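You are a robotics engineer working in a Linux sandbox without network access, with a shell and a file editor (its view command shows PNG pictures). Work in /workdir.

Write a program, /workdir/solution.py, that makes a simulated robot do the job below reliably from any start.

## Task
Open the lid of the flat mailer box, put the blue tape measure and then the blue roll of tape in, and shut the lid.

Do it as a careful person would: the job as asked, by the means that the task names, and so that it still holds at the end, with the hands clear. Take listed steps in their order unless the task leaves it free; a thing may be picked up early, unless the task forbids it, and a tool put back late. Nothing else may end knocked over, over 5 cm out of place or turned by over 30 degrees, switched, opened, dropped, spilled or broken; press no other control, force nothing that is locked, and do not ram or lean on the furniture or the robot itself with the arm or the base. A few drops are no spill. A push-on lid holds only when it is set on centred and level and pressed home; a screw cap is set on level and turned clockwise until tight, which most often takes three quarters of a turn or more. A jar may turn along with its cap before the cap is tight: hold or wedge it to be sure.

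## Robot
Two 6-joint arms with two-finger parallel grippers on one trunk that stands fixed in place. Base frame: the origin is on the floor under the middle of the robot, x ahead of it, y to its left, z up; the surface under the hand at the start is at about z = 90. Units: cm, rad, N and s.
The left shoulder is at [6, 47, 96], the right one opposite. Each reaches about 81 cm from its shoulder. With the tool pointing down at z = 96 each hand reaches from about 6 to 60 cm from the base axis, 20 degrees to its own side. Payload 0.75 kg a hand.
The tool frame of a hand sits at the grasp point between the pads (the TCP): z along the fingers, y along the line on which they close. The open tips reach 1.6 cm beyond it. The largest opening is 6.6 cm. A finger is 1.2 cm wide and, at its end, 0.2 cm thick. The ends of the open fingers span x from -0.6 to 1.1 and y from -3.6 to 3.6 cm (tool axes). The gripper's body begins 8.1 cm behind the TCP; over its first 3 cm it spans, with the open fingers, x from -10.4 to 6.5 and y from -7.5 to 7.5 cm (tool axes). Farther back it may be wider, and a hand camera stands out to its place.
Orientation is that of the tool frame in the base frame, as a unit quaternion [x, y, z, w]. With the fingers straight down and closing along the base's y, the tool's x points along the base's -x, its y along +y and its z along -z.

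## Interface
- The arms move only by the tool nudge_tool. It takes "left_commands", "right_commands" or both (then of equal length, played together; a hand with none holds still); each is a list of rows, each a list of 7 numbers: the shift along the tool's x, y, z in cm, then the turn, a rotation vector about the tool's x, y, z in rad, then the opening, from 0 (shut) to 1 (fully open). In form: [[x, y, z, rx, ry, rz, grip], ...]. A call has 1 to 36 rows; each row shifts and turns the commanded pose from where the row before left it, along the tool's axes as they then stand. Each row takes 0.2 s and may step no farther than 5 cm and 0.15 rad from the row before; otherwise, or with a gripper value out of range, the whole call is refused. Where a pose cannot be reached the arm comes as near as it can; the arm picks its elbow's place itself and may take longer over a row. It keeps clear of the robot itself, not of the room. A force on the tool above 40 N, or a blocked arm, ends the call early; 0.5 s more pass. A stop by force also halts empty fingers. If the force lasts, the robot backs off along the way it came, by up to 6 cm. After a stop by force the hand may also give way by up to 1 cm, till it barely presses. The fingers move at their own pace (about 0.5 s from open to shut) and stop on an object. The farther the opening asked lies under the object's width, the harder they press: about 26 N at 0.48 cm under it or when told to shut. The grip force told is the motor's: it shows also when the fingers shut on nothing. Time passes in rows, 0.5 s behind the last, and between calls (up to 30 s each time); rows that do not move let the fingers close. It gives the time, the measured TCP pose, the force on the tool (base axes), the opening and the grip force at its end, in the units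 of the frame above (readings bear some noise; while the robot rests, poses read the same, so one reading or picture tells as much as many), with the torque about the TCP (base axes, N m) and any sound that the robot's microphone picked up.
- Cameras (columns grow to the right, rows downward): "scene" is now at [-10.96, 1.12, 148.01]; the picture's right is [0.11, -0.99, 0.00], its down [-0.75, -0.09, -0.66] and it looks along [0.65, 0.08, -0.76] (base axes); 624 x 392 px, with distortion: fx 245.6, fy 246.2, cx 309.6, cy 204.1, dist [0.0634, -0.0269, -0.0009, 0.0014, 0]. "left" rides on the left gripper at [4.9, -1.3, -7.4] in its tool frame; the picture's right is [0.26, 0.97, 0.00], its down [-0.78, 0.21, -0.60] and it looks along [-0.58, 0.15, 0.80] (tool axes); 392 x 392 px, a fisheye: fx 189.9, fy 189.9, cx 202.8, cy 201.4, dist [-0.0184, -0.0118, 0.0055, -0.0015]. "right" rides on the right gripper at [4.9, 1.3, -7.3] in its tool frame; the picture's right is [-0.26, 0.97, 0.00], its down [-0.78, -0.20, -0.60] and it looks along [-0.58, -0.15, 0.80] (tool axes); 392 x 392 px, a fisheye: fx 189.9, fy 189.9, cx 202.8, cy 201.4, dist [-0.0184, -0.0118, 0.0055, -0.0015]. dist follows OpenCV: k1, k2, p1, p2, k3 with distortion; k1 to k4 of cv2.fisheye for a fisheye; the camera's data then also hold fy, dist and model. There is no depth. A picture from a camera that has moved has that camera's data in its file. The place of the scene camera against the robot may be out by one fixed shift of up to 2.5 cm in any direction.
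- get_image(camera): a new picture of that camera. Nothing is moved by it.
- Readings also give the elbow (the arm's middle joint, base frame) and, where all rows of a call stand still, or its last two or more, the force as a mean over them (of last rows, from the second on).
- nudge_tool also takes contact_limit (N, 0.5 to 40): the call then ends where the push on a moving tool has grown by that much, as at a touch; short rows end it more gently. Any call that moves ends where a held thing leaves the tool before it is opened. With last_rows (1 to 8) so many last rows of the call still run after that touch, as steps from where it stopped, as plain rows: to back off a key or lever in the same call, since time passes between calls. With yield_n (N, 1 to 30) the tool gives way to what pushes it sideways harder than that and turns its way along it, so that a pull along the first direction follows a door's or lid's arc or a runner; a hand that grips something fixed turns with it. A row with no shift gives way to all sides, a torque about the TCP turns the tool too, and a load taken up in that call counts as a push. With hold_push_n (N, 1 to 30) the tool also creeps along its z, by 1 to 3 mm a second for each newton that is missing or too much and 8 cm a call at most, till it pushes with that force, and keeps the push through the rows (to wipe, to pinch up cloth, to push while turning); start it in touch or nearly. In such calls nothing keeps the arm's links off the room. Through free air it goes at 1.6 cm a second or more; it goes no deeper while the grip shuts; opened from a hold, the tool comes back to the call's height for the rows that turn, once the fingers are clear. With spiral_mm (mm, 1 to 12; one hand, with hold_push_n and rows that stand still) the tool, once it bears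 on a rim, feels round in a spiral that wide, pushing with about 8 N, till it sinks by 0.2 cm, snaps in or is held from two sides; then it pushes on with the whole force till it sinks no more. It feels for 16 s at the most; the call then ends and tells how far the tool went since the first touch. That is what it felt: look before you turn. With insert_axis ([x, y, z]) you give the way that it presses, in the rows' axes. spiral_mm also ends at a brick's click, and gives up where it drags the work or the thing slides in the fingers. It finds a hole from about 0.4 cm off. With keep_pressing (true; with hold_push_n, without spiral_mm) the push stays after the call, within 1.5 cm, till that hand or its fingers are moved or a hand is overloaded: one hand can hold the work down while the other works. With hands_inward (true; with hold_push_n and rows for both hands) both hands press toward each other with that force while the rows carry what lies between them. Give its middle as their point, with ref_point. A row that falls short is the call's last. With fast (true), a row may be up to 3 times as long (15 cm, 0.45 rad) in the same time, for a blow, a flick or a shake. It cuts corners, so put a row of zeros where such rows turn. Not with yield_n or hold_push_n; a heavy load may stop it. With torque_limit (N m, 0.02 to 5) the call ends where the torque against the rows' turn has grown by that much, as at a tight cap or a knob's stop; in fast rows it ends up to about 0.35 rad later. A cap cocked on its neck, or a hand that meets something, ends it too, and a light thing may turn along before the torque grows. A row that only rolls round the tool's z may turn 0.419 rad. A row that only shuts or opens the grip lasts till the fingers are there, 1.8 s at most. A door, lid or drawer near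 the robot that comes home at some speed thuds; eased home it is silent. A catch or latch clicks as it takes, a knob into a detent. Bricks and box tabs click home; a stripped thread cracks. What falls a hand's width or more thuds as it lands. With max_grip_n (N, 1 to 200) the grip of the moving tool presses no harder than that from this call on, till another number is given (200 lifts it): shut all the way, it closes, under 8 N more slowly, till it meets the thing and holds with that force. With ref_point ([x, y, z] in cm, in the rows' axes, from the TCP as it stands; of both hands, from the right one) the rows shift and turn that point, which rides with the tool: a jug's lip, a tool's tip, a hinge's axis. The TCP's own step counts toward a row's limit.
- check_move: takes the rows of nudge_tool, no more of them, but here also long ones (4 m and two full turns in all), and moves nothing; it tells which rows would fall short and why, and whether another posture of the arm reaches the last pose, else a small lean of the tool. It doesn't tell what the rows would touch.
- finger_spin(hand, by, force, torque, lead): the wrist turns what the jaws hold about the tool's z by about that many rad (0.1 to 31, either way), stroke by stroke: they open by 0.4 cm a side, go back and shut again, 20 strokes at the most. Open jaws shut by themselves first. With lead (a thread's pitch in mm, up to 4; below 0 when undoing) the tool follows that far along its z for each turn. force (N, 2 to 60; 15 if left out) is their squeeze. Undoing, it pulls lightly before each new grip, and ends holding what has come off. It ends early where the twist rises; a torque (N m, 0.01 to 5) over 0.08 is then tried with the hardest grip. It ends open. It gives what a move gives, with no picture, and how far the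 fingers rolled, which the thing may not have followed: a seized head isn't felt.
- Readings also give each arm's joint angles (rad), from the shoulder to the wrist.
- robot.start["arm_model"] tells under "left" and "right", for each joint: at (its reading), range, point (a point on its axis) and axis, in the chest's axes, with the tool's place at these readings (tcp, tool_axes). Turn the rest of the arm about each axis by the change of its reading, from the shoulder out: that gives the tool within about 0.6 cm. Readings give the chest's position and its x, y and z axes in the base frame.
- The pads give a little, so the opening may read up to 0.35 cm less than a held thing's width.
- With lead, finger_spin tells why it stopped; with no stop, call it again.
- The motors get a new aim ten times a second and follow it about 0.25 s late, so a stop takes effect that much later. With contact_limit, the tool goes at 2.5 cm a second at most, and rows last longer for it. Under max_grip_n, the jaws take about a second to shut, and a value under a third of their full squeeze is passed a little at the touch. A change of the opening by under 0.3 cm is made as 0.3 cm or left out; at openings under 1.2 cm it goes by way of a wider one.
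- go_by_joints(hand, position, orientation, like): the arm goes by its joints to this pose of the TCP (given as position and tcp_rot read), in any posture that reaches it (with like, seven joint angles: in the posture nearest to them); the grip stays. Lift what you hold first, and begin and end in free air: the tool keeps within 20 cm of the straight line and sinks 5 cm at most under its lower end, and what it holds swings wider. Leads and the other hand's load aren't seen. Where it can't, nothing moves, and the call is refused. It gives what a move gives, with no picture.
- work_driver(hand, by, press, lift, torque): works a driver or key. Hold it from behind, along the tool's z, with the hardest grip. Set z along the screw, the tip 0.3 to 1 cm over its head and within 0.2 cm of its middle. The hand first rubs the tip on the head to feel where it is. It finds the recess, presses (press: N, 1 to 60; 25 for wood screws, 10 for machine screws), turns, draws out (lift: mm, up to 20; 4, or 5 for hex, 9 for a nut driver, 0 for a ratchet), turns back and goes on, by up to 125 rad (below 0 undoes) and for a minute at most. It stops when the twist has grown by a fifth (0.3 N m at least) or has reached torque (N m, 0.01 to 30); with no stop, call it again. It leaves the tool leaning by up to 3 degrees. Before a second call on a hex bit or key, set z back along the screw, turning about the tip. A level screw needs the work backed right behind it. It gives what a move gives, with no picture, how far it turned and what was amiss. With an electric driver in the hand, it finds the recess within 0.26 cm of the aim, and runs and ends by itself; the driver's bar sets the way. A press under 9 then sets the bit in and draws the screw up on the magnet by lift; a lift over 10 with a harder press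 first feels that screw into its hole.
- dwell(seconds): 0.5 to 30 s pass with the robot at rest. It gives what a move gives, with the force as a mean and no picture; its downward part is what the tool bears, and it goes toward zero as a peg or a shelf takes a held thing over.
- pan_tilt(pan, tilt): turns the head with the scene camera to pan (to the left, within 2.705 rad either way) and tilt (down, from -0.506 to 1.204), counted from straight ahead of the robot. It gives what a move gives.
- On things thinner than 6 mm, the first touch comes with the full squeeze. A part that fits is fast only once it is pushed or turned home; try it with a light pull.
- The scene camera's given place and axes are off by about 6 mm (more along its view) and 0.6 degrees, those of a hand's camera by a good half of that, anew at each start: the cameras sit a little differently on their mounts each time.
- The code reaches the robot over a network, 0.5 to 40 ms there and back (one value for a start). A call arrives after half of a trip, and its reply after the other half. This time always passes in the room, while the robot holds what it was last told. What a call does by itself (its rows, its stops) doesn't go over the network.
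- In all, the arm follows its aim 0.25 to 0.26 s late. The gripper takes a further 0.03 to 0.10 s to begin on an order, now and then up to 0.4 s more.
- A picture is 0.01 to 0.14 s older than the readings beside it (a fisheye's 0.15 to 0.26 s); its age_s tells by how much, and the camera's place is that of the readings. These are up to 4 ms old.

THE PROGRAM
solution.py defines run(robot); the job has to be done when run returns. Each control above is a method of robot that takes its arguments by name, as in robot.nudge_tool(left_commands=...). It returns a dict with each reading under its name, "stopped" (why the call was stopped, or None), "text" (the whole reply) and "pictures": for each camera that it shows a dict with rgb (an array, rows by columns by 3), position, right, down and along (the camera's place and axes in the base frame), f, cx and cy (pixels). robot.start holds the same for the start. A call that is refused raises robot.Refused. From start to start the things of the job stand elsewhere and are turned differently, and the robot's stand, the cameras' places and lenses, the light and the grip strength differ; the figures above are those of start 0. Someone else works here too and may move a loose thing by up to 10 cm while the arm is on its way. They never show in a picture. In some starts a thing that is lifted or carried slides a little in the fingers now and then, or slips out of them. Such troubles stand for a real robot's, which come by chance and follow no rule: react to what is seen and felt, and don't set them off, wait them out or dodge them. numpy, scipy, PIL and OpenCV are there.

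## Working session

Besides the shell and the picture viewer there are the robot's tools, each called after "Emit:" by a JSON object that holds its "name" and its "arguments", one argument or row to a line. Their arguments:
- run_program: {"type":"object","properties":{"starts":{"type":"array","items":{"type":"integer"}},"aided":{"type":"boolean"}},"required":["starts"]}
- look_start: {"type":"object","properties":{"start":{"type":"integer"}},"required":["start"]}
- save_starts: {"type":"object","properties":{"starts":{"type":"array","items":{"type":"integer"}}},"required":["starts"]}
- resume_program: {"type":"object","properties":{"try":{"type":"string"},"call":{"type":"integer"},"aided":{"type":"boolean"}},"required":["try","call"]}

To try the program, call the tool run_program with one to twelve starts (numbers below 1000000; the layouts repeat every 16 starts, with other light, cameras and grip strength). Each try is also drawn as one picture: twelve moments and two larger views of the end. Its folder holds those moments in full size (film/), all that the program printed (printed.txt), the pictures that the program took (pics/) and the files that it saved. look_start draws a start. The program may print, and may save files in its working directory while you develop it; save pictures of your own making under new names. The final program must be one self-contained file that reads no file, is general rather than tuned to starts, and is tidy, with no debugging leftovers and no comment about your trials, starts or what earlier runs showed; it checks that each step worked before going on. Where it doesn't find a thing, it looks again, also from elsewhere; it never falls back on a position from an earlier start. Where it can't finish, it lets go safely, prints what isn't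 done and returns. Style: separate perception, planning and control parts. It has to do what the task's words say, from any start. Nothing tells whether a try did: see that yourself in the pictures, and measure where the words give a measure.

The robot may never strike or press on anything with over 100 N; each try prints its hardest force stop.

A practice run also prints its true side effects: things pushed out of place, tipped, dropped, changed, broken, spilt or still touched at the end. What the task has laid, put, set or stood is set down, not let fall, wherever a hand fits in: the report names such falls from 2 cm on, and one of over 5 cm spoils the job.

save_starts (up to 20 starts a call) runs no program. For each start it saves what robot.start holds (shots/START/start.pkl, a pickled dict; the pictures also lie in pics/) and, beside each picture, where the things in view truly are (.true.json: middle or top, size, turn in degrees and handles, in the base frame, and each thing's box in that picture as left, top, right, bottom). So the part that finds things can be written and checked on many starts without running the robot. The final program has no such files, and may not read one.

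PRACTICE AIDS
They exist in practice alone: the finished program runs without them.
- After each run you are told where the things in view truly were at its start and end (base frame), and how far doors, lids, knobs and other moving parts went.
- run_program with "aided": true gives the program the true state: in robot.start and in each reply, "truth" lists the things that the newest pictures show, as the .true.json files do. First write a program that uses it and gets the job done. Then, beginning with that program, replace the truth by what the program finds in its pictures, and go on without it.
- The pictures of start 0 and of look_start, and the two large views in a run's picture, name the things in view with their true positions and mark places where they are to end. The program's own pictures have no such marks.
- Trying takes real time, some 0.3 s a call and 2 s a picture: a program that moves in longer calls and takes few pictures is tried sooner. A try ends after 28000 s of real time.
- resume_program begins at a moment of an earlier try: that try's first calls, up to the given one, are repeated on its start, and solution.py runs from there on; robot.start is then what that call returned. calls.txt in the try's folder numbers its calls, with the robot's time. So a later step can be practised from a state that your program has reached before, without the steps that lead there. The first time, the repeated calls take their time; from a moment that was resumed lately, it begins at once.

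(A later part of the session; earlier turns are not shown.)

```bash
cd /workdir; wc -l src/*.py; cat src/a_head.py src/b_models.py
```

```text
  112 src/a_head.py
  216 src/b_models.py
  364 src/c_see.py
  443 src/d_plan.py
  136 src/e_control.py
  353 src/f_job.py
 1624 total
"""Open the flat mailer box, put the tape measure and then the roll of tape in, and shut it.

The box has no wall at one end. A hand slides its open fingers round the lid's edge there, like a
fork, and swings the lid. If the other hand does the packing, the first one keeps the lid up;
otherwise it lays the lid right back and takes it up again afterwards.

Parts: geometry, models, perception, planning, control, the job.
Lengths are in cm, angles in rad; a pose is a 4 x 4 matrix, and most functions take stacks of them.
"""
import itertools
from dataclasses import dataclass, field, replace

import cv2
import numpy as np
from scipy import ndimage, optimize
from scipy.spatial.transform import Rotation

# ======================================================================================
# Geometry
# ======================================================================================

X, Y, Z = np.eye(3)
DEG = np.pi / 180


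def shift(x=0.0, y=0.0, z=0.0):
    """Pose that only translates."""
    offset = np.stack(np.broadcast_arrays(x, y, z), -1)
    pose = np.tile(np.eye(4), offset.shape[:-1] + (1, 1))
    pose[..., :3, 3] = offset
    return pose


def twist(vector):
    """Pose that only rotates, by a rotation vector."""
    vector = np.asarray(vector, float)
    pose = np.tile(np.eye(4), vector.shape[:-1] + (1, 1))
    matrices = Rotation.from_rotvec(vector.reshape(-1, 3)).as_matrix()
    pose[..., :3, :3] = matrices.reshape(vector.shape[:-1] + (3, 3))
    return pose


def turn(axis, angle):
    return twist(np.multiply.outer(angle, axis))


def rotation_vector(pose):
    return Rotation.from_matrix(pose[..., :3, :3]).as_rotvec()


def origin(pose):
    return pose[..., :3, 3]


def transform(pose, points):
    """Points (n, 3) given in the pose's frame, as (..., n, 3) in the outer frame."""
    return points @ np.swapaxes(pose[..., :3, :3], -1, -2) + pose[..., None, :3, 3]


def to_local(pose, points):
    return (points - origin(pose)) @ pose[:3, :3]


def length(vectors):
    return np.linalg.norm(vectors, axis=-1)


def unit(vectors):
    return vectors / np.maximum(length(vectors), 1e-9)[..., None]


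def dot(a, b):
    return np.sum(a * b, -1)


def wrap(angle):
    return (angle + np.pi) % (2 * np.pi) - np.pi


def ramp(values, zero, one):
    """0 at zero, 1 at one, and no more or less beyond them."""
    return np.clip((values - zero) / (one - zero), 0, 1)


def grid(*axes):
    """All combinations of the values, as one flat array for each axis."""
    return [a.ravel() for a in np.meshgrid(*axes, indexing="ij")]


DOWN = turn(Y, np.pi)


@dataclass
class Block:
    """A cuboid that spans low..high in the frame of its pose."""
    pose: np.ndarray
    low: tuple
    high: tuple

    def distance(self, points):
        local = to_local(self.pose, points)
        beyond = np.maximum(np.array(self.low) - local, local - np.array(self.high))
        return length(np.maximum(beyond, 0)) + np.minimum(beyond.max(-1), 0)

    def corners(self):
        return transform(self.pose, np.array(list(itertools.product(*zip(self.low, self.high)))))


class Trouble(Exception):
    """A step cannot be done."""


# ======================================================================================
# Models of the box, the things and the hand
# ======================================================================================

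BENCH_Z, BENCH_FRONT, LEFT_HANDS_LIMIT = 90.0, 20.0, -30.0
HALF_DEPTH, HALF_LENGTH, WALL_HEIGHT, CARD = 14.5, 21.0, 8.8, 0.4
FLAP_LENGTH, FLAP_ANGLE = 7.0, 43 * DEG
LID_STOP = 150 * DEG

# What a surface looks like. DARK is black or blue, a HOLE is anything but blue.
NOTHING, BROWN, WHITE, WOOD, DARK, BRASS, BLUE, HOLE, BLACK_PART, BLUE_PART = range(10)


def cuboid(xs, ys, zs):
    return np.column_stack(grid(xs, ys, zs)).astype(float)


@dataclass
class Box:
    """The mailer box. Its x runs from the hinge to the front wall, its y to the open end."""
    x: float
    y: float
    heading: float
    lid: float = 0.0
    z: float = BENCH_Z

    def pose(self):
        return shift(self.x, self.y, self.z) @ turn(Z, self.heading)

    def lid_pose(self, angle):
        """The lid's frame: x from the hinge to the free edge, z out of its outer face."""
        return self.pose() @ shift(-HALF_DEPTH, 0, WALL_HEIGHT + CARD / 2) @ turn(Y, -angle)

    def lid_block(self, half_thickness=CARD / 2):
        return Block(self.lid_pose(self.lid), (0, -HALF_LENGTH, -half_thickness),
                     (2 * HALF_DEPTH, HALF_LENGTH, half_thickness))

    def flap_block(self):
        """The small flap at the open end, which stands out from the hinge wall."""
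        crease = self.pose() @ shift(0.3 - HALF_DEPTH, HALF_LENGTH - 0.3) @ turn(Z, FLAP_ANGLE)
        return Block(crease, (0, -CARD / 2, 0.5), (FLAP_LENGTH, CARD / 2, WALL_HEIGHT))

    def wall_blocks(self):
        """Hinge wall, front wall and the closed end."""
        d, l, h, pose = HALF_DEPTH, HALF_LENGTH, WALL_HEIGHT, self.pose()
        return [Block(pose, (-d, -l, 0), (CARD - d, l, h)), Block(pose, (d - CARD, -l, 0), (d, l, h)),
                Block(pose, (-d, -l, 0), (d, CARD - l, h))]

    def depth_inside(self, points):
        """How far points lie inside the outline of the box, seen from above."""
        local = np.abs(to_local(self.pose(), points))
        return np.minimum(HALF_DEPTH - local[..., 0], HALF_LENGTH - local[..., 1])

    def holds(self, thing):
        return self.depth_inside(thing.middle()) > 1.5

    def is_near(self, other):
        return (np.hypot(self.x - other.x, self.y - other.y) < 2.5 and abs(self.heading - other.heading) < 6 * DEG
                and abs(self.lid - other.lid) < 10 * DEG)

    def patches(self, eye):
        """Convex patches (points, look) as an eye above the box sees them, from back to front."""
        pose = self.pose()
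        x, y, _ = to_local(pose, eye)
        walls = list(zip(self.wall_blocks(), (x < -HALF_DEPTH, x > HALF_DEPTH, y < -HALF_LENGTH), (WHITE, WHITE, BROWN)))
        floor = cuboid((-HALF_DEPTH, HALF_DEPTH), (-HALF_LENGTH, HALF_LENGTH), (CARD,))
        return ([(transform(pose, floor), WHITE)]
                + [(wall.corners(), lining) for wall, from_outside, lining in walls if not from_outside]
                + [(self.flap_block().corners(), WHITE)]
                + [(wall.corners(), BROWN) for wall, from_outside, _ in walls if from_outside]
                + [(self.lid_block().corners(), BROWN)])


@dataclass(frozen=True, eq=False)
class Shape:
    """A thing in one way of resting: what it looks like, and how it is to be gripped."""
    name: str
    faces: tuple          # (points, look, normal) from back to front; with a normal, seen from that side only
    hull: np.ndarray
    yaws: np.ndarray      # the yaws at which it looks different
    least_blue: float     # square cm of blue that show from any side
    width: float          # between the fingers
    grips: tuple          # yaws, shifts of the fingers from its middle, and run-ins: how far short of there they come down
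    grip_middle: float    # the y midway between the places that they press on
    tip_height: float     # of the fingertips over its foot
    openings: tuple

    @property
    def height(self):
        return self.hull[:, 2].max()


def arc(radius, count, end=2 * np.pi):
    angles = np.linspace(0, end, count, endpoint=end < 2 * np.pi)
    return radius * np.column_stack([np.cos(angles), np.sin(angles)])


def prism(outline, *levels):
    return np.array([(x, y, z) for z in levels for x, y in outline])


def placed(faces, pose):
    return tuple((transform(pose, points), look, None if normal is None else pose[:3, :3] @ normal)
                 for points, look, normal in faces)


def roll_body(pose):
    """Faces and hull of the roll: a blue ring round a card core."""
    hull = prism(arc(2.75, 16), -0.95, 0.95)
    holes = [(prism(arc(1.9, 16), 0.95 * side), HOLE, side * Z) for side in (-1, 1)]
    return placed([(hull, BLUE_PART, None), *holes], pose), transform(pose, hull)


def measure_body(pose, ends):
    """Faces and hull of the tape measure: a black D with blue side discs, and a blue button and a brass hook at these ends."""
    outline = np.vstack([arc(3.5, 11, np.pi) - (0, 0.2), [(-3.5, -3.35), (3.5, -3.35)]])
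    disc, label = (arc(radius, 12) + (0, 0.1) for radius in (2.8, 1.7))
    back, front = [(prism(disc, -1.7, 1.7), BLUE_PART, None)], []
    for end in ends:
        shoulder = shift(0, -0.2) @ turn(Z, -end * 42 * DEG) @ turn(X, -np.pi / 2)
        button = transform(shoulder, prism(arc(0.75, 8), 3.4, 3.95))
        back.append((button, BLUE_PART, None))
        hook = cuboid((3.5 * end,), (-3.1, -1.6), (-0.95, 0.95))
        front += [(button, BLUE_PART, shoulder[:3, 2]), (hook, BRASS if len(ends) == 1 else NOTHING, end * X)]
    for side in (-1, 1):
        front += [(prism(disc, 1.4 * side, 1.7 * side), BLUE_PART, side * Z), (prism(label, 1.7 * side), NOTHING, side * Z)]
    faces = back + [(prism(outline, -1.4, 1.4), BLACK_PART, None)] + front
    return placed(faces, pose), transform(pose, prism(outline, -1.65, 1.65))


def lying_measure(button_end):
    """On its side it is wider than the open fingers. They slide in askew, till they wedge its base and its plain shoulder."""
    forwards = np.array([(90 - 74 * button_end) * DEG, -0.4, 3.8])
    backwards = np.array([forwards[0] + np.pi, -0.1, -4.3])
    return Shape("tape measure", *measure_body(shift(z=1.65), (button_end,)), yaws=2 * EIGHTHS, least_blue=2.5,
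                 width=6.3, grips=np.column_stack([forwards, backwards]), grip_middle=-0.45, tip_height=1.3, openings=(6.6,))


EIGHTHS = np.arange(-4, 4) * np.pi / 8
ROLL = Shape("roll of tape", *roll_body(shift(z=0.95)), yaws=np.zeros(1), least_blue=2.0,
             width=5.5, grips=grid(np.arange(24) * 15 * DEG, 0.0, 2.2), grip_middle=0, tip_height=0.45, openings=(6.6,))
MEASURE = Shape("tape measure", *measure_body(shift(z=3.35) @ turn(X, np.pi / 2), (-1, 1)), yaws=EIGHTHS, least_blue=0.4,
                width=3.25, grips=grid((0, np.pi), (0, -1, 1), 0.0), grip_middle=0, tip_height=3.1, openings=(6.6, 5.4))
MEASURE_LYING = (lying_measure(1), lying_measure(-1))


@dataclass
class Thing:
    shape: Shape
    x: float
    y: float
    yaw: float = 0.0
    z: float = BENCH_Z

    @classmethod
    def at(cls, shape, pose):
        return cls(shape, pose[0, 3], pose[1, 3], np.arctan2(pose[1, 0], pose[0, 0]), pose[2, 3])

    def pose(self):
        return shift(self.x, self.y, self.z) @ turn(Z, self.yaw)

    def middle(self):
        return np.array([self.x, self.y, self.z + self.shape.height / 2])

    def block(self):
        return Block(self.pose(), self.shape.hull.min(0), self.shape.hull.max(0))

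    def is_near(self, other):
        return (self.shape is other.shape and np.hypot(self.x - other.x, self.y - other.y) < 1.6
                and abs(wrap(self.yaw - other.yaw)) < 15 * DEG)

    def patches(self, eye):
        return [(points, look) for points, look, normal in placed(self.shape.faces, self.pose())
                if normal is None or dot(normal, eye - points[0]) > 0]


FULL_OPENING, TIP_REACH, TIP_HALF_WIDTH, PAD_MIDDLE = 6.6, 1.6, 0.85, 0.25
FINGER_SECTIONS = ((1.25, 0.5, 0.35), (0.2, 0.75, 0.45), (-1.3, 1.0, 0.65), (-3.0, 1.25, 0.9),
                   (-5.0, 1.55, 1.2), (-7.0, 1.5, 1.3))
BODY_BALLS = np.array([(x, y, -9.7, 1.8) for x in (-0.8, 1.1) for y in (-6, -3, 0, 3, 6)]
                      + [(5.2, y, -7.9, 1.4) for y in (-1.3, 1.3)]
                      + [(-8.7, 0, -11.3, 3.1), (-5, 0, -12, 2.2), (3.3, 0, -9, 1.6),
                         (0, 0, -13.5, 3.2), (0, 0, -17, 3.5)])


def finger_balls(opening):
    """Balls (x, y, z, radius) in the tool frame that cover both fingers."""
    return np.array([(PAD_MIDDLE + k * spread, side * (opening / 2 + radius), z, radius)
                     for z, spread, radius in FINGER_SECTIONS for k in (-1, 0, 1) for side in (-1, 1)])


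def hand_balls(opening):
    return np.vstack([finger_balls(opening), BODY_BALLS])


def placed_balls(pose, balls):
    return np.column_stack([transform(pose, balls[:, :3]), balls[:, 3]])


@dataclass
class Fingertips:
    """The ends of both fingers, each with a rim of the brown lid that shows round it."""
    pose: np.ndarray
    opening: float

    def patches(self, eye):
        def section(side, z, half_width, thickness, rim=0.0):
            return cuboid((PAD_MIDDLE - half_width - rim, PAD_MIDDLE + half_width + rim),
                          (side * (self.opening / 2 - rim), side * (self.opening / 2 + thickness + rim)), (z,))

        rims = [(np.vstack([section(side, TIP_REACH + 1.5, 0.3, 0.15, 0.6), section(side, -0.3, 0.9, 0.7, 0.6)]), BROWN)
                for side in (-1, 1)]
        tips = [(np.vstack([section(side, TIP_REACH, 0.3, 0.15), section(side, -2.5, 1.6, 1.4)]), DARK) for side in (-1, 1)]
        return [(transform(self.pose, points), look) for points, look in rims + tips]
```

```bash
cd /workdir; cat src/c_see.py
```

```text
# ======================================================================================
# Perception
# ======================================================================================

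def colour_axes(rgb):
    """Tint (green to purple), coolness and brightness of each pixel, on a log scale."""
    red, green, blue = np.moveaxis(np.log(cv2.GaussianBlur(rgb.astype(np.float32), (0, 0), 0.5) + 4), -1, 0)
    return np.stack([red + 0.5 * blue - 1.5 * green, blue - red, red], -1)


def wood_colour(rgb):
    """The colour of the bench as this camera shows it: of what is warm and light, the part less red than card."""
    colours = colour_axes(cv2.blur(rgb, (3, 3)))
    tint, cool, light = np.moveaxis(colours, -1, 0)
    wood = (cool < -0.45) & (cool > -1.3) & (rgb[..., 0] < 246)
    if wood.sum() < 1500:
        return np.array([0.04, -0.7, np.percentile(light, 85)])
    wood &= light >= np.percentile(light[wood], 65)
    return np.median(colours[wood & (tint < np.percentile(tint[wood], 15) + 0.08)], 0)


def classify(rgb, wood, close):
    """How well each pixel suits each look; below 0 it does not. Colours are judged against that of the wood.

    From close by, blue stands apart from black; from afar they run together.
    """
    tint, cool, light = np.moveaxis(colour_axes(rgb) - wood, -1, 0)
    light = np.exp(light)
    is_blue = ramp(cool, 0.7, 1.15) * ramp(tint, -0.1, -0.02) * ramp(light, 0.05, 0.09)
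    is_dark = np.maximum(np.minimum(ramp(cool, 0.05, 0.4), ramp(light, 0.85, 0.4)), ramp(light, 0.3, 0.2))
    is_white = ramp(cool, 0.25, 0.5) * ramp(light, 0.3, 0.5) * ramp(cool, 1.1, 0.9)
    is_brown = ramp(tint, 0.03, 0.085) * ramp(tint, 0.4, 0.3) * ramp(cool, 0.14, 0.02) * ramp(light, 0.22, 0.37)
    is_wood = ramp(cool, 0.38, 0.28) * ramp(np.abs(tint), 0.3, 0.2) * ramp(light, 0.3, 0.45)
    looks = {BROWN: is_brown, WHITE: is_white, WOOD: is_wood, DARK: is_dark, BLUE: is_blue, HOLE: 1 - is_blue,
             BRASS: ramp(cool, 0.45, 0.25) * ramp(light, 0.58, 0.45) * ramp(light, 0.13, 0.21),
             BLACK_PART: is_dark - 1.5 * is_blue if close else is_dark,
             BLUE_PART: 0.5 * is_dark + 2 * is_blue - 0.1 if close else is_dark + is_blue - 0.3}
    return np.array([2 * looks[look] - 1 if look else 0 * light for look in range(len(looks) + 1)], np.float32)


class View:
    """A picture with its camera, and the evidence in it for each look."""

    def __init__(self, picture, wood, offset=(0, 0, 0)):
        self.lens = picture
        self.eye = np.array(picture["position"]) + offset
        self.axes = np.column_stack([picture["right"], picture["down"], picture["along"]])
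        self.on_hand = picture["model"] == "fisheye"
        self.evidence = classify(picture["rgb"], wood, close=self.on_hand)
        self.clear = np.ones(self.evidence.shape[1:], np.uint8)
        if self.on_hand:
            rows, columns = np.indices(self.clear.shape)
            self.clear[np.hypot(columns - picture["cx"], rows - picture["cy"]) > 0.49 * len(rows)] = 0

    def project(self, points):
        local = (points - self.eye) @ self.axes
        k = self.lens["dist"]
        if self.on_hand:
            off_axis = np.maximum(length(local[..., :2]), 1e-9)
            angle = np.arctan2(off_axis, local[..., 2])
            square = np.minimum(angle, 1.4) ** 2
            bent = angle * (1 + square * (k[0] + square * (k[1] + square * (k[2] + square * k[3]))))
            flat = local[..., :2] * (bent / off_axis)[..., None]
        else:
            flat = local[..., :2] / np.maximum(local[..., 2:], 1e-3)
            square = np.minimum(dot(flat, flat), 2.5)[..., None]
            flat = flat * (1 + square * (k[0] + square * k[1]))
        return flat * (self.lens["f"], self.lens["fy"]) + (self.lens["cx"], self.lens["cy"])

    def scale(self, points):
        """Pixels to a cm at these points."""
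        return self.lens["f"] / length(points - self.eye)

    def hide(self, balls):
        """Leaves out the pixels behind balls (x, y, z, radius)."""
        for pixel, radius in zip(self.project(balls[:, :3]), balls[:, 3] * self.scale(balls[:, :3])):
            cv2.circle(self.clear, tuple(np.clip(pixel, -9999, 9999).astype(int).tolist()), int(1.15 * radius) + 2, 0, -1)

    def paint(self, canvas, patches, corner=0, zoom=1.0):
        for points, look in patches:
            pixels = np.clip((self.project(points) - corner) * zoom, -9999, 9999)
            cv2.fillConvexPoly(canvas, cv2.convexHull(np.round(16 * pixels).astype(np.int32)), int(look), shift=4)
        return canvas

    def outline(self, solids, margin):
        """Mask of the pixels within margin (pixels) of these solids."""
        canvas = np.zeros_like(self.clear)
        for solid in solids:
            self.paint(canvas, [(points, 1) for points, _ in solid.patches(self.eye)])
        return ndimage.binary_dilation(canvas, iterations=margin)

    def cover(self, solids, margin=1):
        """Leaves out the pixels of these solids."""
        self.clear[self.outline(solids, margin)] = 0

    def sample(self, image, points):
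        """The image's values where the points show; 0 outside of it."""
        pixels = self.project(points)
        return ndimage.map_coordinates(image.astype(np.float32), [pixels[..., 1], pixels[..., 0]], order=1)


class Window:
    """The part of a view round a point, in which drawn models are compared with the evidence."""

    def __init__(self, view, middle, radius, size, edge_width):
        self.view = view
        scale = 1.2 * view.scale(middle)
        self.corner = view.project(middle) - radius * scale
        self.zoom = size / (2 * radius * scale)
        warp = np.column_stack([np.eye(2), -self.corner]) * self.zoom
        self.clear = cv2.warpAffine(view.clear.astype(np.float32), warp, (size, size))
        self.evidence = np.array([cv2.warpAffine(layer, warp, (size, size)) for layer in view.evidence]) * self.clear

        def blurred(image):
            return cv2.GaussianBlur(image, (0, 0), edge_width * scale * self.zoom)

        surround = np.array([blurred(layer) for layer in self.evidence]) / (blurred(self.clear) + 0.02)
        self.contrast = self.evidence - 0.8 * surround * self.clear
        self.index = np.arange(size * size)
        self.pixel_area = (1.2 / (scale * self.zoom)) ** 2

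    def draw(self, solid):
        canvas = np.zeros(self.clear.shape, np.uint8)
        return self.view.paint(canvas, solid.patches(self.view.eye), self.corner, self.zoom).ravel()

    def score(self, solid):
        """How well the solid's patches stand out from what is round them, in square cm."""
        return self.pixel_area * self.contrast.reshape(-1, len(self.index))[self.draw(solid), self.index].sum()

    def agreement(self, solid):
        """The mean evidence on the solid's patches, and the part of them that is in sight."""
        looks = self.draw(solid)
        in_sight = self.clear.ravel()[looks > 0].sum()
        total = self.evidence.reshape(-1, len(self.index))[looks, self.index].sum()
        return total / (in_sight + 1), in_sight / (np.count_nonzero(looks) + 1)


def climb(score, steps, evaluations=200):
    """The change, made of up to five times each row of steps, that gives the highest score."""
    def loss(counts):
        return -score(counts @ steps) if np.abs(counts).max() <= 5 else 1e9

    steps, best = np.asarray(steps, float), np.zeros(len(steps))
    for size in (1.0, -0.4):
        simplex = np.vstack([best, best + size * np.eye(len(steps))])
        best = optimize.minimize(loss, best, method="Nelder-Mead", options=dict(
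            initial_simplex=simplex, xatol=0.02, fatol=np.inf, maxfev=evaluations // 2)).x
    return best @ steps


def peaks(values, spacing, least, count):
    """Flat indices of the highest local maxima."""
    found = np.flatnonzero((values == ndimage.maximum_filter(values, spacing)) & (values > least))
    return found[np.argsort(-values.ravel()[found])][:count]


def bench_cells(height):
    """Points at this height over the work area, one to a cm, as rows of equal x."""
    return np.stack(np.meshgrid(np.arange(10.0, 81), np.arange(-75.0, 76), BENCH_Z + height, indexing="ij"), -1)


# ---- the box ----

def box_window(view, box, size=300):
    return Window(view, origin(box.pose()) + 10 * Z, 46, size, 2.5)


def refine_box(window, box, free_height=False):
    """Fits the box's place, and its height or else the lid's angle."""
    steps = [(1, 0, 0, 0, 0), (0, 1, 0, 0, 0), (0, 0, 0, 2 * DEG, 0)]
    steps.append((*1.5 * unit(origin(box.pose()) - window.view.eye), 0, 0) if free_height else (0, 0, 0, 0, 3 * DEG))

    def changed(change):
        x, y, z, heading, lid = change + (box.x, box.y, box.z, box.heading, box.lid)
        return Box(x, y, heading, np.clip(lid, 0, LID_STOP), z)

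    return changed(climb(lambda change: window.score(changed(change)), steps))


def best_box_nearby(window, box, offsets, headings):
    return max((replace(box, x=box.x + dx, y=box.y + dy, heading=box.heading + change)
                for dx, dy, change in zip(*grid(offsets, offsets, headings))), key=window.score)


def find_shut_box(view):
    """The shut box, or None. Its height is fitted too, as that tells how far off the camera's place is."""
    cells = bench_cells(WALL_HEIGHT / 2)[:, :, 0]
    brown = ndimage.uniform_filter(view.sample(view.evidence[BROWN] * view.clear, cells), (35, 45))
    found = []
    for x, y, _ in cells.reshape(-1, 3)[peaks(brown, 15, 0.1, 2)]:
        guess = Box(x - 3, y, 0)
        guess = best_box_nearby(box_window(view, guess, 110), guess, np.arange(-9, 10, 3), np.arange(-30, 31, 7.5) * DEG)
        window = box_window(view, guess)
        guess = refine_box(window, guess, free_height=True)
        box = max((refine_box(window, replace(guess, heading=guess.heading + half_turn), free_height=True)
                   for half_turn in (0, np.pi)), key=window.score)
        if window.agreement(box)[0] > 0.5 and abs(box.z - BENCH_Z) < 5:
            found.append((window.score(box), box))
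    return max(found, key=lambda entry: entry[0])[1] if found else None


def track_box(view, box):
    """The box and its lid as they are now, or None. It may have been pushed or moved."""
    coarse, fine = box_window(view, box, 110), box_window(view, box)

    def with_best_lid(guess):
        return max((replace(guess, lid=angle) for angle in np.linspace(0, LID_STOP, 38)), key=coarse.score)

    moved = best_box_nearby(coarse, box, np.arange(-10, 11, 2.5), np.array([-15, 0, 15]) * DEG)
    box = max((refine_box(fine, with_best_lid(guess)) for guess in (box, moved)), key=fine.score)
    return box if fine.agreement(box)[0] > 0.25 else None


def camera_error(view, tool, opening):
    """How far, in the level, the fingertips seem to lie from where they are; None if they do not show."""
    window = Window(view, origin(tool), 11, 180, 0.7)

    def tips(offset):
        return Fingertips(shift(*offset) @ tool, opening)

    offsets = np.column_stack(grid(np.arange(-5, 5, 0.4), np.arange(-5, 5, 0.4)))
    guess = max(offsets, key=lambda offset: window.agreement(tips(offset))[0])
    error = guess + climb(lambda change: window.score(tips(guess + change)), 0.2 * np.eye(2), 80)
    return np.append(error, 0) if window.agreement(tips(error))[0] > 0.35 else None


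# ---- the things ----

@dataclass
class Sighting:
    thing: Thing
    score: float
    agreement: float
    in_sight: float
    blue_area: float
    dark_around: float

    def signs(self):
        """How many of two signs there are that the thing is there: its outline stands out, and its blue shows."""
        if self.agreement < 0.3 or self.in_sight < 0.4 or self.dark_around > 0.5:
            return 0
        return int(self.score > 9.5) + int(self.blue_area > self.thing.shape.least_blue * self.in_sight ** 2)

    def likely(self):
        return self.signs() > 0

    def sure(self):
        return self.signs() > 1


def thing_window(view, thing, size=150, edge_width=0.8):
    """Its scale is taken at one height for all things, so that their scores can be compared."""
    sight = thing.middle() - view.eye
    return Window(view, view.eye + sight * (BENCH_Z + 2.5 - view.eye[2]) / sight[2], 9, size, edge_width)


def fit_from(view, guesses):
    """The best of the fits that begin at these guesses for one place. From close by, its size tells its distance, too."""
    window = thing_window(view, guesses[0])
    steps = [(0.5, 0, 0, 0), (0, 0.5, 0, 0)]
    if len(guesses[0].shape.yaws) > 1:
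        steps.append((0, 0, 0, 10 * DEG))
    if view.on_hand:
        steps.append((*0.6 * unit(guesses[0].middle() - view.eye), 0))

    def changed(thing, change):
        x, y, z, yaw = change + (thing.x, thing.y, thing.z, thing.yaw)
        return Thing(thing.shape, x, y, yaw, z)

    def score(thing):
        return window.score(thing) - 3 * (thing.z - BENCH_Z) ** 2

    def refined(thing):
        return changed(thing, climb(lambda change: score(changed(thing, change)), steps, 50 * len(steps)))

    return sighting_of(view, max(map(refined, guesses), key=score))


def fit_near(view, guess, turns):
    """Fits a thing within a few cm of the guess, turned from it by about one of these angles."""
    coarse, fine = thing_window(view, guess, 72, 1.2), thing_window(view, guess)
    offsets = list(itertools.product(range(-3, 4), repeat=2))
    guesses = [max((replace(guess, x=guess.x + dx, y=guess.y + dy, yaw=yaw) for dx, dy in offsets), key=coarse.score)
               for yaw in guess.yaw + np.asarray(turns)]
    return fit_from(view, sorted(guesses, key=fine.score, reverse=True)[:3])


def fit_thoroughly(view, guess):
    """Finds a thing's place, and there tries each of its yaws, and both sides that it may lie on."""
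    thing = fit_near(view, guess, guess.shape.yaws).thing
    shapes = MEASURE_LYING if thing.shape in MEASURE_LYING else [thing.shape]
    return fit_from(view, [replace(thing, shape=shape, yaw=thing.yaw + yaw) for shape in shapes for yaw in shape.yaws])


def sighting_of(view, thing):
    window = thing_window(view, thing)
    inside = ndimage.binary_fill_holes(window.draw(thing).reshape(window.clear.shape))
    around = ndimage.binary_dilation(inside, iterations=14) & ~ndimage.binary_dilation(inside, iterations=5)
    blue, dark = (window.evidence[[BLUE, DARK]] + window.clear) / 2
    return Sighting(thing, window.score(thing), *window.agreement(thing), window.pixel_area * blue[inside].sum(),
                    0 if view.on_hand else dark[around].sum() / (window.clear[around].sum() + 1))


def guesses_for(view, shape):
    """The thing at those places on the bench where a dark spot with some blue shows."""
    cells = bench_cells(0.7 * shape.height)[:, :, 0]
    seen = view.sample(view.clear, cells)
    blue, dark = (view.sample((view.evidence[look] + 1) / 2 * view.clear, cells) for look in (BLUE, DARK))
    core, surround = (ndimage.gaussian_filter(dark, width) / (ndimage.gaussian_filter(seen, width) + 0.01) for width in (2, 5))
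    interest = ((core - 0.7 * surround) * np.sqrt(ndimage.gaussian_filter(blue, 2))
                * (surround < 0.7) * (cells[..., 0] > BENCH_FRONT) * (cells[..., 1] > LEFT_HANDS_LIMIT))
    return [Thing(shape, x, y) for x, y, _ in cells.reshape(-1, 3)[peaks(interest, 5, 0.005, 3)]]


def find_things(view, names):
    """Sightings of the named things, by name, as far as they show. What is found is hidden in the view."""
    found = {}
    while len(found) < len(names):
        shapes = [shape for shape in (MEASURE, MEASURE_LYING[0], ROLL) if shape.name in names and shape.name not in found]
        best = best_sure([fit_near(view, guess, shape.yaws) for shape in shapes for guess in guesses_for(view, shape)])
        if best is None:
            break
        best = best_sure([best, fit_thoroughly(view, best.thing)])
        found[best.thing.shape.name] = best
        view.cover([best.thing])
    return found


def best_sure(sightings):
    return max(filter(Sighting.sure, sightings), key=lambda sighting: sighting.score, default=None)


# ---- everything else on the bench ----

CLUTTER_LEVELS, CLUTTER_MARGIN = np.arange(0.0, 22), 1.3


def clutter_heights(view, box, things):
    """How high, over each bench cell, something may stand: as far up as no bare wood shows behind it."""
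    cells = bench_cells(CLUTTER_LEVELS)
    known = view.outline([box, *things], 4) | (view.clear == 0)
    covered = ndimage.binary_opening((view.evidence[WOOD] < 0) & ~known, np.ones((2, 2)))
    on_other, on_known = view.sample(covered, cells) > 0.3, view.sample(known, cells) > 0.3
    behind_thing = view.sample(view.outline(things, 4), cells[:, :, 0]) > 0.3
    feet = ndimage.binary_dilation(on_other[:, :, 0], np.ones((1, 3)), iterations=6, mask=behind_thing)
    feet &= cells[:, :, 0, 0] > box.x - HALF_DEPTH / 2
    open_run = ndimage.minimum_filter1d(~(on_other | on_known), 6, axis=2, origin=-3, mode="nearest")
    solid = on_other & (np.cumsum(open_run, axis=2) == 0)
    return feet * np.max(solid * (CLUTTER_LEVELS + 1), axis=2)


class Clutter:
    """Distances from columns that stand on the bench cells."""

    def __init__(self, heights):
        self.corner = bench_cells(0.0)[0, 0, 0]
        free = np.arange(45) >= heights[..., None]
        free[-1, :, 0] = False
        self.field = ndimage.distance_transform_edt(free) - CLUTTER_MARGIN

    def distance(self, points):
        return ndimage.map_coordinates(self.field, np.moveaxis(points - self.corner, -1, 0), order=1, mode="nearest")
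```

```bash
cd /workdir; cat src/d_plan.py
```

```text
# ======================================================================================
# Planning
# ======================================================================================

ARM_RADIUS = 4.0
NO_WAY = 1000.0


def shortfall(value, wanted):
    """Cost of having less of a margin than wanted: 0 when there is enough, 1 when there is none."""
    return np.maximum(1 - value / wanted, 0) ** 2


class Arm:
    """Elbow-up inverse kinematics of one arm, to judge poses by."""

    def __init__(self, side, start):
        model = start["arm_model"][side]
        points = np.array(model["point"]) + start["chest position"]
        self.shoulder = points[1]
        upper, fore = points[3] - points[1], points[5] - points[3]
        self.upper, self.fore = length(upper), length(fore)
        self.hand = length(np.array(model["tcp"]) - model["point"][5])
        self.limits = np.array(model["range"])[[1, 3, 4, 5, 6]]
        self.shoulder_zero = model["at"][1] + np.arctan2(upper[2], upper[0])
        self.elbow_zero = model["at"][3] - np.arccos(dot(unit(upper), unit(fore)))

    def posture(self, poses):
        """Elbow, wrist, and the angles of the five joints after the first."""
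        pointing = poses[..., :3, 2]
        wrist = origin(poses) - self.hand * pointing
        span = wrist - self.shoulder
        outward = unit(span * (1, 1, 0))
        reach = length(span)
        cosine = (self.upper ** 2 + reach ** 2 - self.fore ** 2) / (2 * self.upper * reach)
        rise = np.arcsin(span[..., 2] / reach) + np.arccos(np.clip(cosine, -1, 1))
        upper = outward * np.cos(rise)[..., None] + Z * np.sin(rise)[..., None]
        elbow = self.shoulder + self.upper * upper
        fore = unit(wrist - elbow)
        elbow_axis, wrist_axis = np.cross(Z, outward), unit(np.cross(fore, pointing))

        def angle_about(axis, a, b):
            return np.arctan2(dot(np.cross(a, b), axis), dot(a, b))

        joints = np.stack([self.shoulder_zero - rise, self.elbow_zero + angle_about(elbow_axis, upper, fore),
                           angle_about(fore, elbow_axis, wrist_axis), angle_about(wrist_axis, fore, pointing),
                           angle_about(pointing, wrist_axis, poses[..., :3, 1])], -1)
        return elbow, wrist, joints

    def strain(self, poses):
        """Cost of poses near the end of the reach, a joint's limit or a singular posture."""
        _, wrist, joints = self.posture(poses)
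        span = wrist - self.shoulder
        to_limit = np.minimum(joints - self.limits[:, 0], self.limits[:, 1] - joints)
        margins = np.stack([(self.upper + self.fore - 0.6 - length(span)) / 3.0,
                            (length(span[..., :2]) - 9) / 10.0,
                            (span[..., 0] + 3) / 8.0,
                            (joints[..., 3] - 0.25) / 0.35,
                            (to_limit[..., [0, 1, 3]].min(-1) - 0.04) / 0.2,
                            (to_limit[..., [2, 4]].min(-1) - 0.2) / 0.6], -1)
        return 3 * shortfall(margins, 1).sum(-1) + NO_WAY * (margins.min(-1) < 0)

    def link_points(self, poses):
        """Points along the forearm and the upper arm."""
        elbow, wrist, _ = self.posture(poses)
        steps = np.linspace(0, 1, 6)[:, None]
        return np.concatenate([wrist[..., None, :] + steps * (elbow - wrist)[..., None, :],
                               elbow[..., None, :] + steps[1:4] * (self.shoulder - elbow)[..., None, :]], -2)


@dataclass
class Room:
    """What a hand has to keep clear of: known blocks, and other clutter (anything with a distance)."""
    blocks: list
    clutter: object

    def distance(self, points):
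        return np.min([solid.distance(points) for solid in self.blocks + [self.clutter]], 0)

    def clearance(self, poses, balls):
        return (self.distance(transform(poses, balls[:, :3])) - balls[:, 3]).min(-1)

    def rate(self, arm, poses, balls):
        """The arm's strain at each pose, and the clearance of the arm and of these balls round the tool."""
        strain, clearance = arm.strain(poses), np.full(len(poses), 4.0)
        fit = strain < NO_WAY
        if fit.any():
            links = arm.link_points(poses[fit])
            link_room = np.minimum(self.distance(links), links[..., 2] - BENCH_Z).min(-1) - ARM_RADIUS
            clearance[fit] = np.min([self.clearance(poses[fit], balls), link_room, over_bench(poses[fit], BODY_BALLS)], 0)
        return strain, clearance

    def cost(self, arm, poses, balls):
        strain, clearance = self.rate(arm, poses, balls)
        return strain + crowding(clearance)


def over_bench(poses, balls):
    return (transform(poses, balls[:, :3])[..., 2] - balls[:, 3]).min(-1) - BENCH_Z


def crowding(clearance):
    return 2 * shortfall(clearance, 4.0) + 20 * shortfall(clearance, 1.8)


def between(start, end, long_way=False):
    """Poses on a straight line; the lean from straight down and the yaw change evenly along it."""
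    def lean_and_yaw(pose):
        pointing = pose[:3, 2]
        lean = unit(np.cross(-Z, pointing)) * np.arccos(np.clip(-pointing[2], -1, 1))
        level = twist(-lean) @ pose @ DOWN
        return lean, np.arctan2(level[1, 0], level[0, 0])

    (lean0, yaw0), (lean1, yaw1) = lean_and_yaw(start), lean_and_yaw(end)
    swing = wrap(yaw1 - yaw0)
    if long_way:
        swing -= np.sign(swing) * 2 * np.pi
    way = origin(end) - origin(start)
    count = int(max(length(way) / 1.5, (abs(swing) + length(lean1 - lean0)) / 0.1)) + 1
    part = np.arange(1, count + 1) / count
    return (shift(*(origin(start) + part[:, None] * way).T) @ twist(lean0 + part[:, None] * (lean1 - lean0))
            @ turn(Z, yaw0 + part * swing) @ DOWN)


def bowed(route, by):
    """The route, bent sideways by that much in its middle."""
    sideways = unit(np.cross(Z, origin(route[-1]) - origin(route[0])))
    return shift(*np.outer(sideways, by * np.sin(np.linspace(0, np.pi, len(route))))) @ route


def best_heights(arm, room, route, balls, keep_low=False):
    """The cheapest way to follow a route while going up and down as needed, and its cost.

    The arm sags on its way, so every cm of clearance counts, up to five or so.
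    """
    ends = route[[0, -1], 2, 3]
    levels = np.unique(np.append(np.arange(ends.min(), BENCH_Z + 35), ends))
    first, last = np.searchsorted(levels, ends)
    poses = shift(z=levels - route[:, 2, 3:]) @ route[:, None]
    strain, clearance = room.rate(arm, poses.reshape(-1, 4, 4), balls)
    margin, height_cost = (0.7, 0.04) if keep_low else (0, 0)
    clearance = np.minimum(clearance - margin, over_bench(poses, balls).ravel() + margin)
    costs = (0.03 + 0.5 * strain + 0.1 * np.exp(np.minimum((4 - clearance) / 0.8, 7))).reshape(len(route), -1)
    costs += height_cost * (levels - levels[0])
    total, trail = np.where(np.arange(len(levels)) == first, 0, np.inf), []
    for cost in costs:
        summed = np.cumsum(cost) - cost / 2
        ways = total + np.abs(summed[:, None] - summed) + (cost[:, None] + cost) / 2
        trail.append(ways.argmin(1))
        total = ways.min(1)
    path, level = [], last
    for column, entries in zip(poses[::-1], trail[::-1]):
        path += [column[k] for k in dict.fromkeys((level, entries[level]))]
        level = entries[level]
    return total[last], np.array(path[::-1])


def fall_risk(room, route, load):
    """Cost of carrying a load far, above other things, or near the bench's edge."""
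    below = transform(route, load[:, :3]) * (1, 1, 0) + (BENCH_Z + 2) * Z
    to_things, to_edge = room.distance(below).min(-1), below[..., 0].min(-1) - BENCH_FRONT
    return np.sum(shortfall(to_things, 7.0) + 8 * shortfall(to_edge, 12.0)) + 0.1 * length(np.diff(origin(route), axis=0)).sum()


def plan_travel(arm, room, start, goal, balls, load=None):
    """A free path from start to goal: straight, with the wrist going either way round, or by a point aside.

    A load (balls in the tool frame) is carried low, and round other things rather than over them.
    Out of a strained posture the best way is taken, whatever it costs.
    """
    routes = [np.array([start, *between(start, goal, long_way)]) for long_way in (False, True)]
    for x, y in itertools.product((27, 36), (14, 28, 42)):
        aside = shift(x, np.sign(arm.shoulder[1]) * y, BENCH_Z + 20) @ DOWN
        routes.append(np.array([start, *between(start, aside), *between(aside, goal)]))
    if load is not None:
        routes += [bowed(route, by) for route in routes[:2] for by in (-12, -8, -4, 4, 8, 12)]

    def rated(route):
        if load is None:
            return best_heights(arm, room, route, balls)
        cost, path = best_heights(arm, room, route, np.vstack([balls, load]), keep_low=True)
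        return cost + fall_risk(room, route, load), path

    cost, path = min(map(rated, routes), key=lambda way: way[0])
    if cost > NO_WAY > arm.strain(start):
        raise Trouble("there is no free way for the arm")
    return path[1:]


# ---- the lid ----

FORK_DEPTH, FORK_STANDOFF, SAG = 3.2, 6.5, 0.6


def fork_pose(box, lid_angle, flip, radius, pitch, slant):
    """Tool pose with the lid's edge midway between the open fingers, at this radius from the hinge.

    pitch tips the fingers out of the lid's plane, slant turns them within it. The pose is a little high,
    as the fingers hang lower than they are read, and the upper one must not press on the lid.
    """
    tip = TIP_REACH * np.cos(slant)
    inward = FORK_DEPTH - tip * np.cos(pitch) + FULL_OPENING / 2 * np.abs(np.sin(pitch))
    above = tip * np.sin(pitch) - FORK_DEPTH * np.tan(pitch) / 2
    return (shift(z=SAG) @ box.lid_pose(lid_angle) @ shift(radius, HALF_LENGTH - inward, above)
            @ turn(X, pitch) @ turn(Z, slant) @ turn(X, np.pi / 2) @ turn(Z, flip))


def backed_off(pose):
    return pose @ shift(z=-FORK_STANDOFF)


@dataclass
class Swing:
    """How the fork stands on the lid at each angle of a swing."""
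    angles: np.ndarray
    flip: float
    stands: np.ndarray    # radius, pitch and slant

    def poses(self, box, angles):
        order = np.argsort(self.angles)
        stand = [np.interp(angles, self.angles[order], values) for values in self.stands[order].T]
        return fork_pose(box, angles, self.flip, *stand)


def plan_swing(arm, room, box, end_angle, leave_at_end):
    """The cheapest way to fork the lid where it is and to swing it to end_angle.

    The nearer the fork is to the hinge, the more it drags the box along.
    """
    angles = np.linspace(box.lid, end_angle, int(abs(end_angle - box.lid) / (13 * DEG)) + 2)
    radius, pitch, slant = grid((15.5, 18, 20.5, 23), np.arange(-30, 36, 7.2) * DEG, np.arange(-40, 51, 10) * DEG)
    stands = np.column_stack([radius, pitch, slant])
    change = length((stands[:, None] - stands) / (20, 1, 1))
    change = np.where(change < 13 * DEG, 10 * change ** 2, NO_WAY)
    stand_cost = 0.006 * (23 - radius) ** 2 + 2 * pitch ** 2 + 0.5 * slant ** 2
    balls = hand_balls(FULL_OPENING)

    def costs(flip, angle):
        poses = fork_pose(box, angle, flip, radius, pitch, slant)
        lid = replace(box, lid=angle).lid_block(half_thickness=2.0)
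        body_room = (lid.distance(transform(poses, BODY_BALLS[:, :3])) - BODY_BALLS[:, 3]).min(-1)
        cost = room.cost(arm, poses, balls) + crowding(body_room + 1) + stand_cost
        if angle == angles[0] or (angle == angles[-1] and leave_at_end):
            return 2 * cost + room.cost(arm, backed_off(poses), balls)
        return cost

    def cheapest(flip):
        total, trail = costs(flip, angles[0]), []
        for angle in angles[1:]:
            trail.append(np.argmin(total + change, 1))
            total = costs(flip, angle) + np.min(total + change, 1)
        picks = [total.argmin()]
        for back in reversed(trail):
            picks.insert(0, back[picks[0]])
        return total.min(), Swing(angles, flip, stands[picks])

    cost, swing = min(map(cheapest, (0, np.pi)), key=lambda way: way[0])
    if cost >= NO_WAY:
        raise Trouble("the lid is out of reach")
    return swing


# ---- places to show the hand and to look from ----

def leaning(points, heading, lean):
    """Tool poses that point down and forward along the heading, with the hand's camera at the back."""
    return shift(*np.moveaxis(points, -1, 0)) @ turn(Z, heading) @ turn(Y, -lean) @ DOWN


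def heading_from(arm, points):
    outward = points - arm.shoulder
    return np.arctan2(outward[..., 1], outward[..., 0])


def plan_show(arm, room, box, eye):
    """Poses over the shut lid in which the eye sees both fingertips against it; one for each of some places."""
    x, y, skew, lean = grid(np.arange(-10, 11, 4.0), np.arange(-16, 17, 4.0), np.arange(-30, 61, 15) * DEG, LEANS)
    on_lid = transform(box.pose(), np.column_stack([x, y, np.full(len(x), WALL_HEIGHT)]))
    sight = unit(eye - on_lid)
    points = on_lid + sight * 7.5 / sight[:, 2:]
    poses = leaning(points, heading_from(arm, points) + skew, lean)
    body = transform(poses, BODY_BALLS[:, :3]) - points[:, None]
    in_line = length(np.cross(body, sight[:, None])) - BODY_BALLS[:, 3]
    cost = (room.cost(arm, poses, hand_balls(FULL_OPENING)) + 10 * shortfall(in_line.min(1), 3.0)
            + 3 * dot(poses[:, :3, 1], sight) ** 2 + 3 * dot(poses[:, :3, 2], sight) ** 2
            + 4 * shortfall(box.depth_inside(on_lid), 9.0))
    best = [np.argmin(cost + NO_WAY * (y != row)) for row in np.unique(y)]
    return [poses[index] for index in sorted(best, key=cost.item)[:3] if cost[index] < NO_WAY]


def plan_look(arm, room, point):
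    """A pose from which the hand's camera looks down at a point on the bench, or None."""
    back, height, skew, lean = grid((0, 4, 8), (16, 20, 24), np.arange(-60, 61, 20) * DEG, LEANS[:4])
    heading = heading_from(arm, point) + skew
    ahead = np.column_stack([np.cos(heading), np.sin(heading), 0 * heading])
    above = point * (1, 1, 0) + (BENCH_Z + height)[:, None] * Z
    poses = leaning(above - (back + 18 * np.tan(lean))[:, None] * ahead, heading, lean)
    cost = (room.cost(arm, poses, hand_balls(FULL_OPENING)) + lean_cost(lean)
            + 0.1 * np.abs(back - 4) + 0.05 * height + 0.3 * skew ** 2)
    return poses[cost.argmin()] if cost.min() < 20 else None


def search_points(box):
    """Places to look at for a thing that is missing: in the box, and round about beside it."""
    return [np.array([box.x + ahead, box.y + aside, BENCH_Z]) for aside in (32, 10, -10, 48) for ahead in (-6, 8)]


# ---- the things ----

LEANS = np.array([0, 10, 20, 28, 36, 44]) * DEG
HOVER, OVER, BESIDE, AROUND, GRIPPING = range(5)
CARRY_HEIGHT = 4.0    # the least at which a thing in a sagging hand clears the edge of the box's floor


def grip_pose(shape, yaw, along, lean):
    """Tool pose in a thing's frame; the hand leans back about the line on which the fingers close."""
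    height = shape.tip_height + 0.6 * np.cos(lean) + TIP_HALF_WIDTH * np.abs(np.sin(lean))
    return (shift(y=shape.grip_middle) @ turn(Z, yaw) @ shift(along, 0, height) @ turn(Y, -lean) @ DOWN
            @ shift(-PAD_MIDDLE, 0, 0.6 - TIP_REACH))


def grip_stations(shape, yaw, along, run_in, lean):
    """The tool's poses on its way to a grip: HOVER, just OVER the thing, down BESIDE it, AROUND it, GRIPPING."""
    gripping, short = (grip_pose(shape, yaw, along - back, lean) for back in (0, run_in))
    over = shift(z=shape.height - shape.tip_height + 1.3) @ short
    return np.array([shift(z=1.5) @ over @ shift(z=-3.5), over, shift(z=0.6) @ short, shift(z=0.6) @ gripping, gripping])


def lean_cost(lean):
    return 4 * lean ** 2


def release_opening(shape):
    return min(shape.width + 2.0, FULL_OPENING)


def load_balls(shape, in_thing):
    """Balls in the tool frame that cover a held thing."""
    points = shape.hull[::2] - unit(shape.hull[::2] - shape.hull.mean(0)) * 0.8
    return np.column_stack([to_local(in_thing, points), np.ones(len(points))])


def worst_cost(arm, room, pose_sets, balls):
    """For alternatives that each pass through one pose of each set, the cost of their worst pose."""
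    cost = room.cost(arm, pose_sets[0], balls)
    for poses in pose_sets[1:]:
        fit = cost < NO_WAY
        cost[fit] = np.maximum(cost[fit], room.cost(arm, poses[fit], balls))
    return cost


@dataclass
class Grip:
    stations: np.ndarray
    opening: float
    cost: float

    @property
    def in_thing(self):
        return self.stations[GRIPPING]


def plan_grip(arm, room, thing, lean):
    """The best grip with this lean. Fingers that slide in backwards hold less surely, the more so if they lean."""
    shape = thing.shape
    _, along, run_in = shape.grips
    stations = grip_stations(shape, *shape.grips, lean)
    poses = thing.pose() @ stations
    wrist_roll = arm.posture(poses[GRIPPING])[2][:, 4]
    grip_cost = np.abs(along) + 0.2 * wrist_roll ** 2 + lean_cost(lean) + (run_in < 0) * (15 + 30 * lean ** 2)
    grips = []
    for opening in shape.openings:
        cost = (worst_cost(arm, room, [*poses, shift(z=5) @ poses[GRIPPING]], hand_balls(opening))
                + grip_cost + FULL_OPENING - opening)
        grips.append(Grip(stations[:, cost.argmin()], opening, cost.min()))
    return min(grips, key=lambda grip: grip.cost)


def plan_lift(arm, room, start, balls):
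    """Poses that lift a held thing, and take it a little away from whatever stands close beside it."""
    aside = np.column_stack(grid(np.arange(-3, 4.0), np.arange(-3, 4.0)))
    stages = [shift(*(part * aside).T, 1.5 + part * (CARRY_HEIGHT - 1.5)) @ start for part in (0.2, 0.5, 1)]
    cost = sum(room.cost(arm, poses, balls) for poses in stages) + 0.1 * length(aside)
    return [shift(z=1.5) @ start, stages[-1][cost.argmin()]]


def drop_options(arm, room, box, shape, in_thing, count):
    """Good poses in the box for a thing that is held so, and their costs."""
    balls = hand_balls(release_opening(shape))
    held_heading = np.arctan2(-in_thing[0, 1], in_thing[1, 1])

    def rate(options, rises):
        across, along, skew = options.T
        spots = transform(box.pose(), np.column_stack([across, along, np.full(len(along), CARD)]))
        places = shift(*spots.T) @ turn(Z, heading_from(arm, spots) + skew - held_heading)
        cost = worst_cost(arm, room, [shift(z=rise) @ places @ in_thing for rise in rises], balls)
        gap = room.distance(transform(places, shape.hull[::2])).min(-1)
        return places, cost + crowding(1.3 * gap) + 0.3 * skew ** 2 + 6 * shortfall(HALF_LENGTH - along, 12.0)

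    options = np.column_stack(grid(np.arange(-10, 10.1, 2.0), np.arange(-16, 14.1, 2.0), np.arange(-45, 46, 15) * DEG))
    options = options[np.argsort(rate(options, [0])[1])[:count]]
    steps = np.column_stack(grid((-0.7, 0, 0.7), (-0.7, 0, 0.7), np.array([-5, 0, 5]) * DEG))
    places, cost = rate((options[:, None] + steps).reshape(-1, 3), [0, 5, 10])
    best = cost.reshape(count, -1).argmin(1) + len(steps) * np.arange(count)
    return places[best], cost[best]


def hindrance(arm, room, box, later_shape):
    """A function that tells how much harder a thing's place in the box makes it to put in a later one."""
    balls = np.vstack([hand_balls(FULL_OPENING), (0, 0, 0, later_shape.width / 2 - 0.5)])
    tools, costs = [], []
    for lean in LEANS:
        in_thing = grip_pose(later_shape, 0, 0, lean)
        places, cost = drop_options(arm, room, box, later_shape, in_thing, 40)
        tools.append(places @ in_thing)
        costs.append(cost + lean_cost(lean))
    costs = np.concatenate(costs)
    best = np.argsort(costs)[:150]
    centres = transform(np.concatenate(tools)[best], balls[:, :3])

    def extra_cost(block):
        return np.min(costs[best] + crowding((block.distance(centres) - balls[:, 3]).min(-1))) - costs.min()

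    return extra_cost


def plan_drop(arm, room, box, shape, in_thing, extra_cost=None):
    """The best pose in the box for a thing that is held so, and its cost."""
    places, cost = drop_options(arm, room, box, shape, in_thing, 90 if extra_cost else 20)
    if extra_cost:
        cost += [extra_cost(Block(place, shape.hull.min(0), shape.hull.max(0))) for place in places]
    return places[cost.argmin()], cost.min()


def plan_transfer(arm, room, box, thing, extra_cost):
    """A grip that suits both the place where the thing is and a place in the box."""
    grips = [plan_grip(arm, room, thing, lean) for lean in LEANS]
    costs = [grip.cost + plan_drop(arm, room, box, thing.shape, grip.in_thing, extra_cost)[1] for grip in grips]
    if min(costs) >= NO_WAY:
        raise Trouble(f"the {thing.shape.name} cannot be reached and brought into the box")
    return grips[int(np.argmin(costs))]
```

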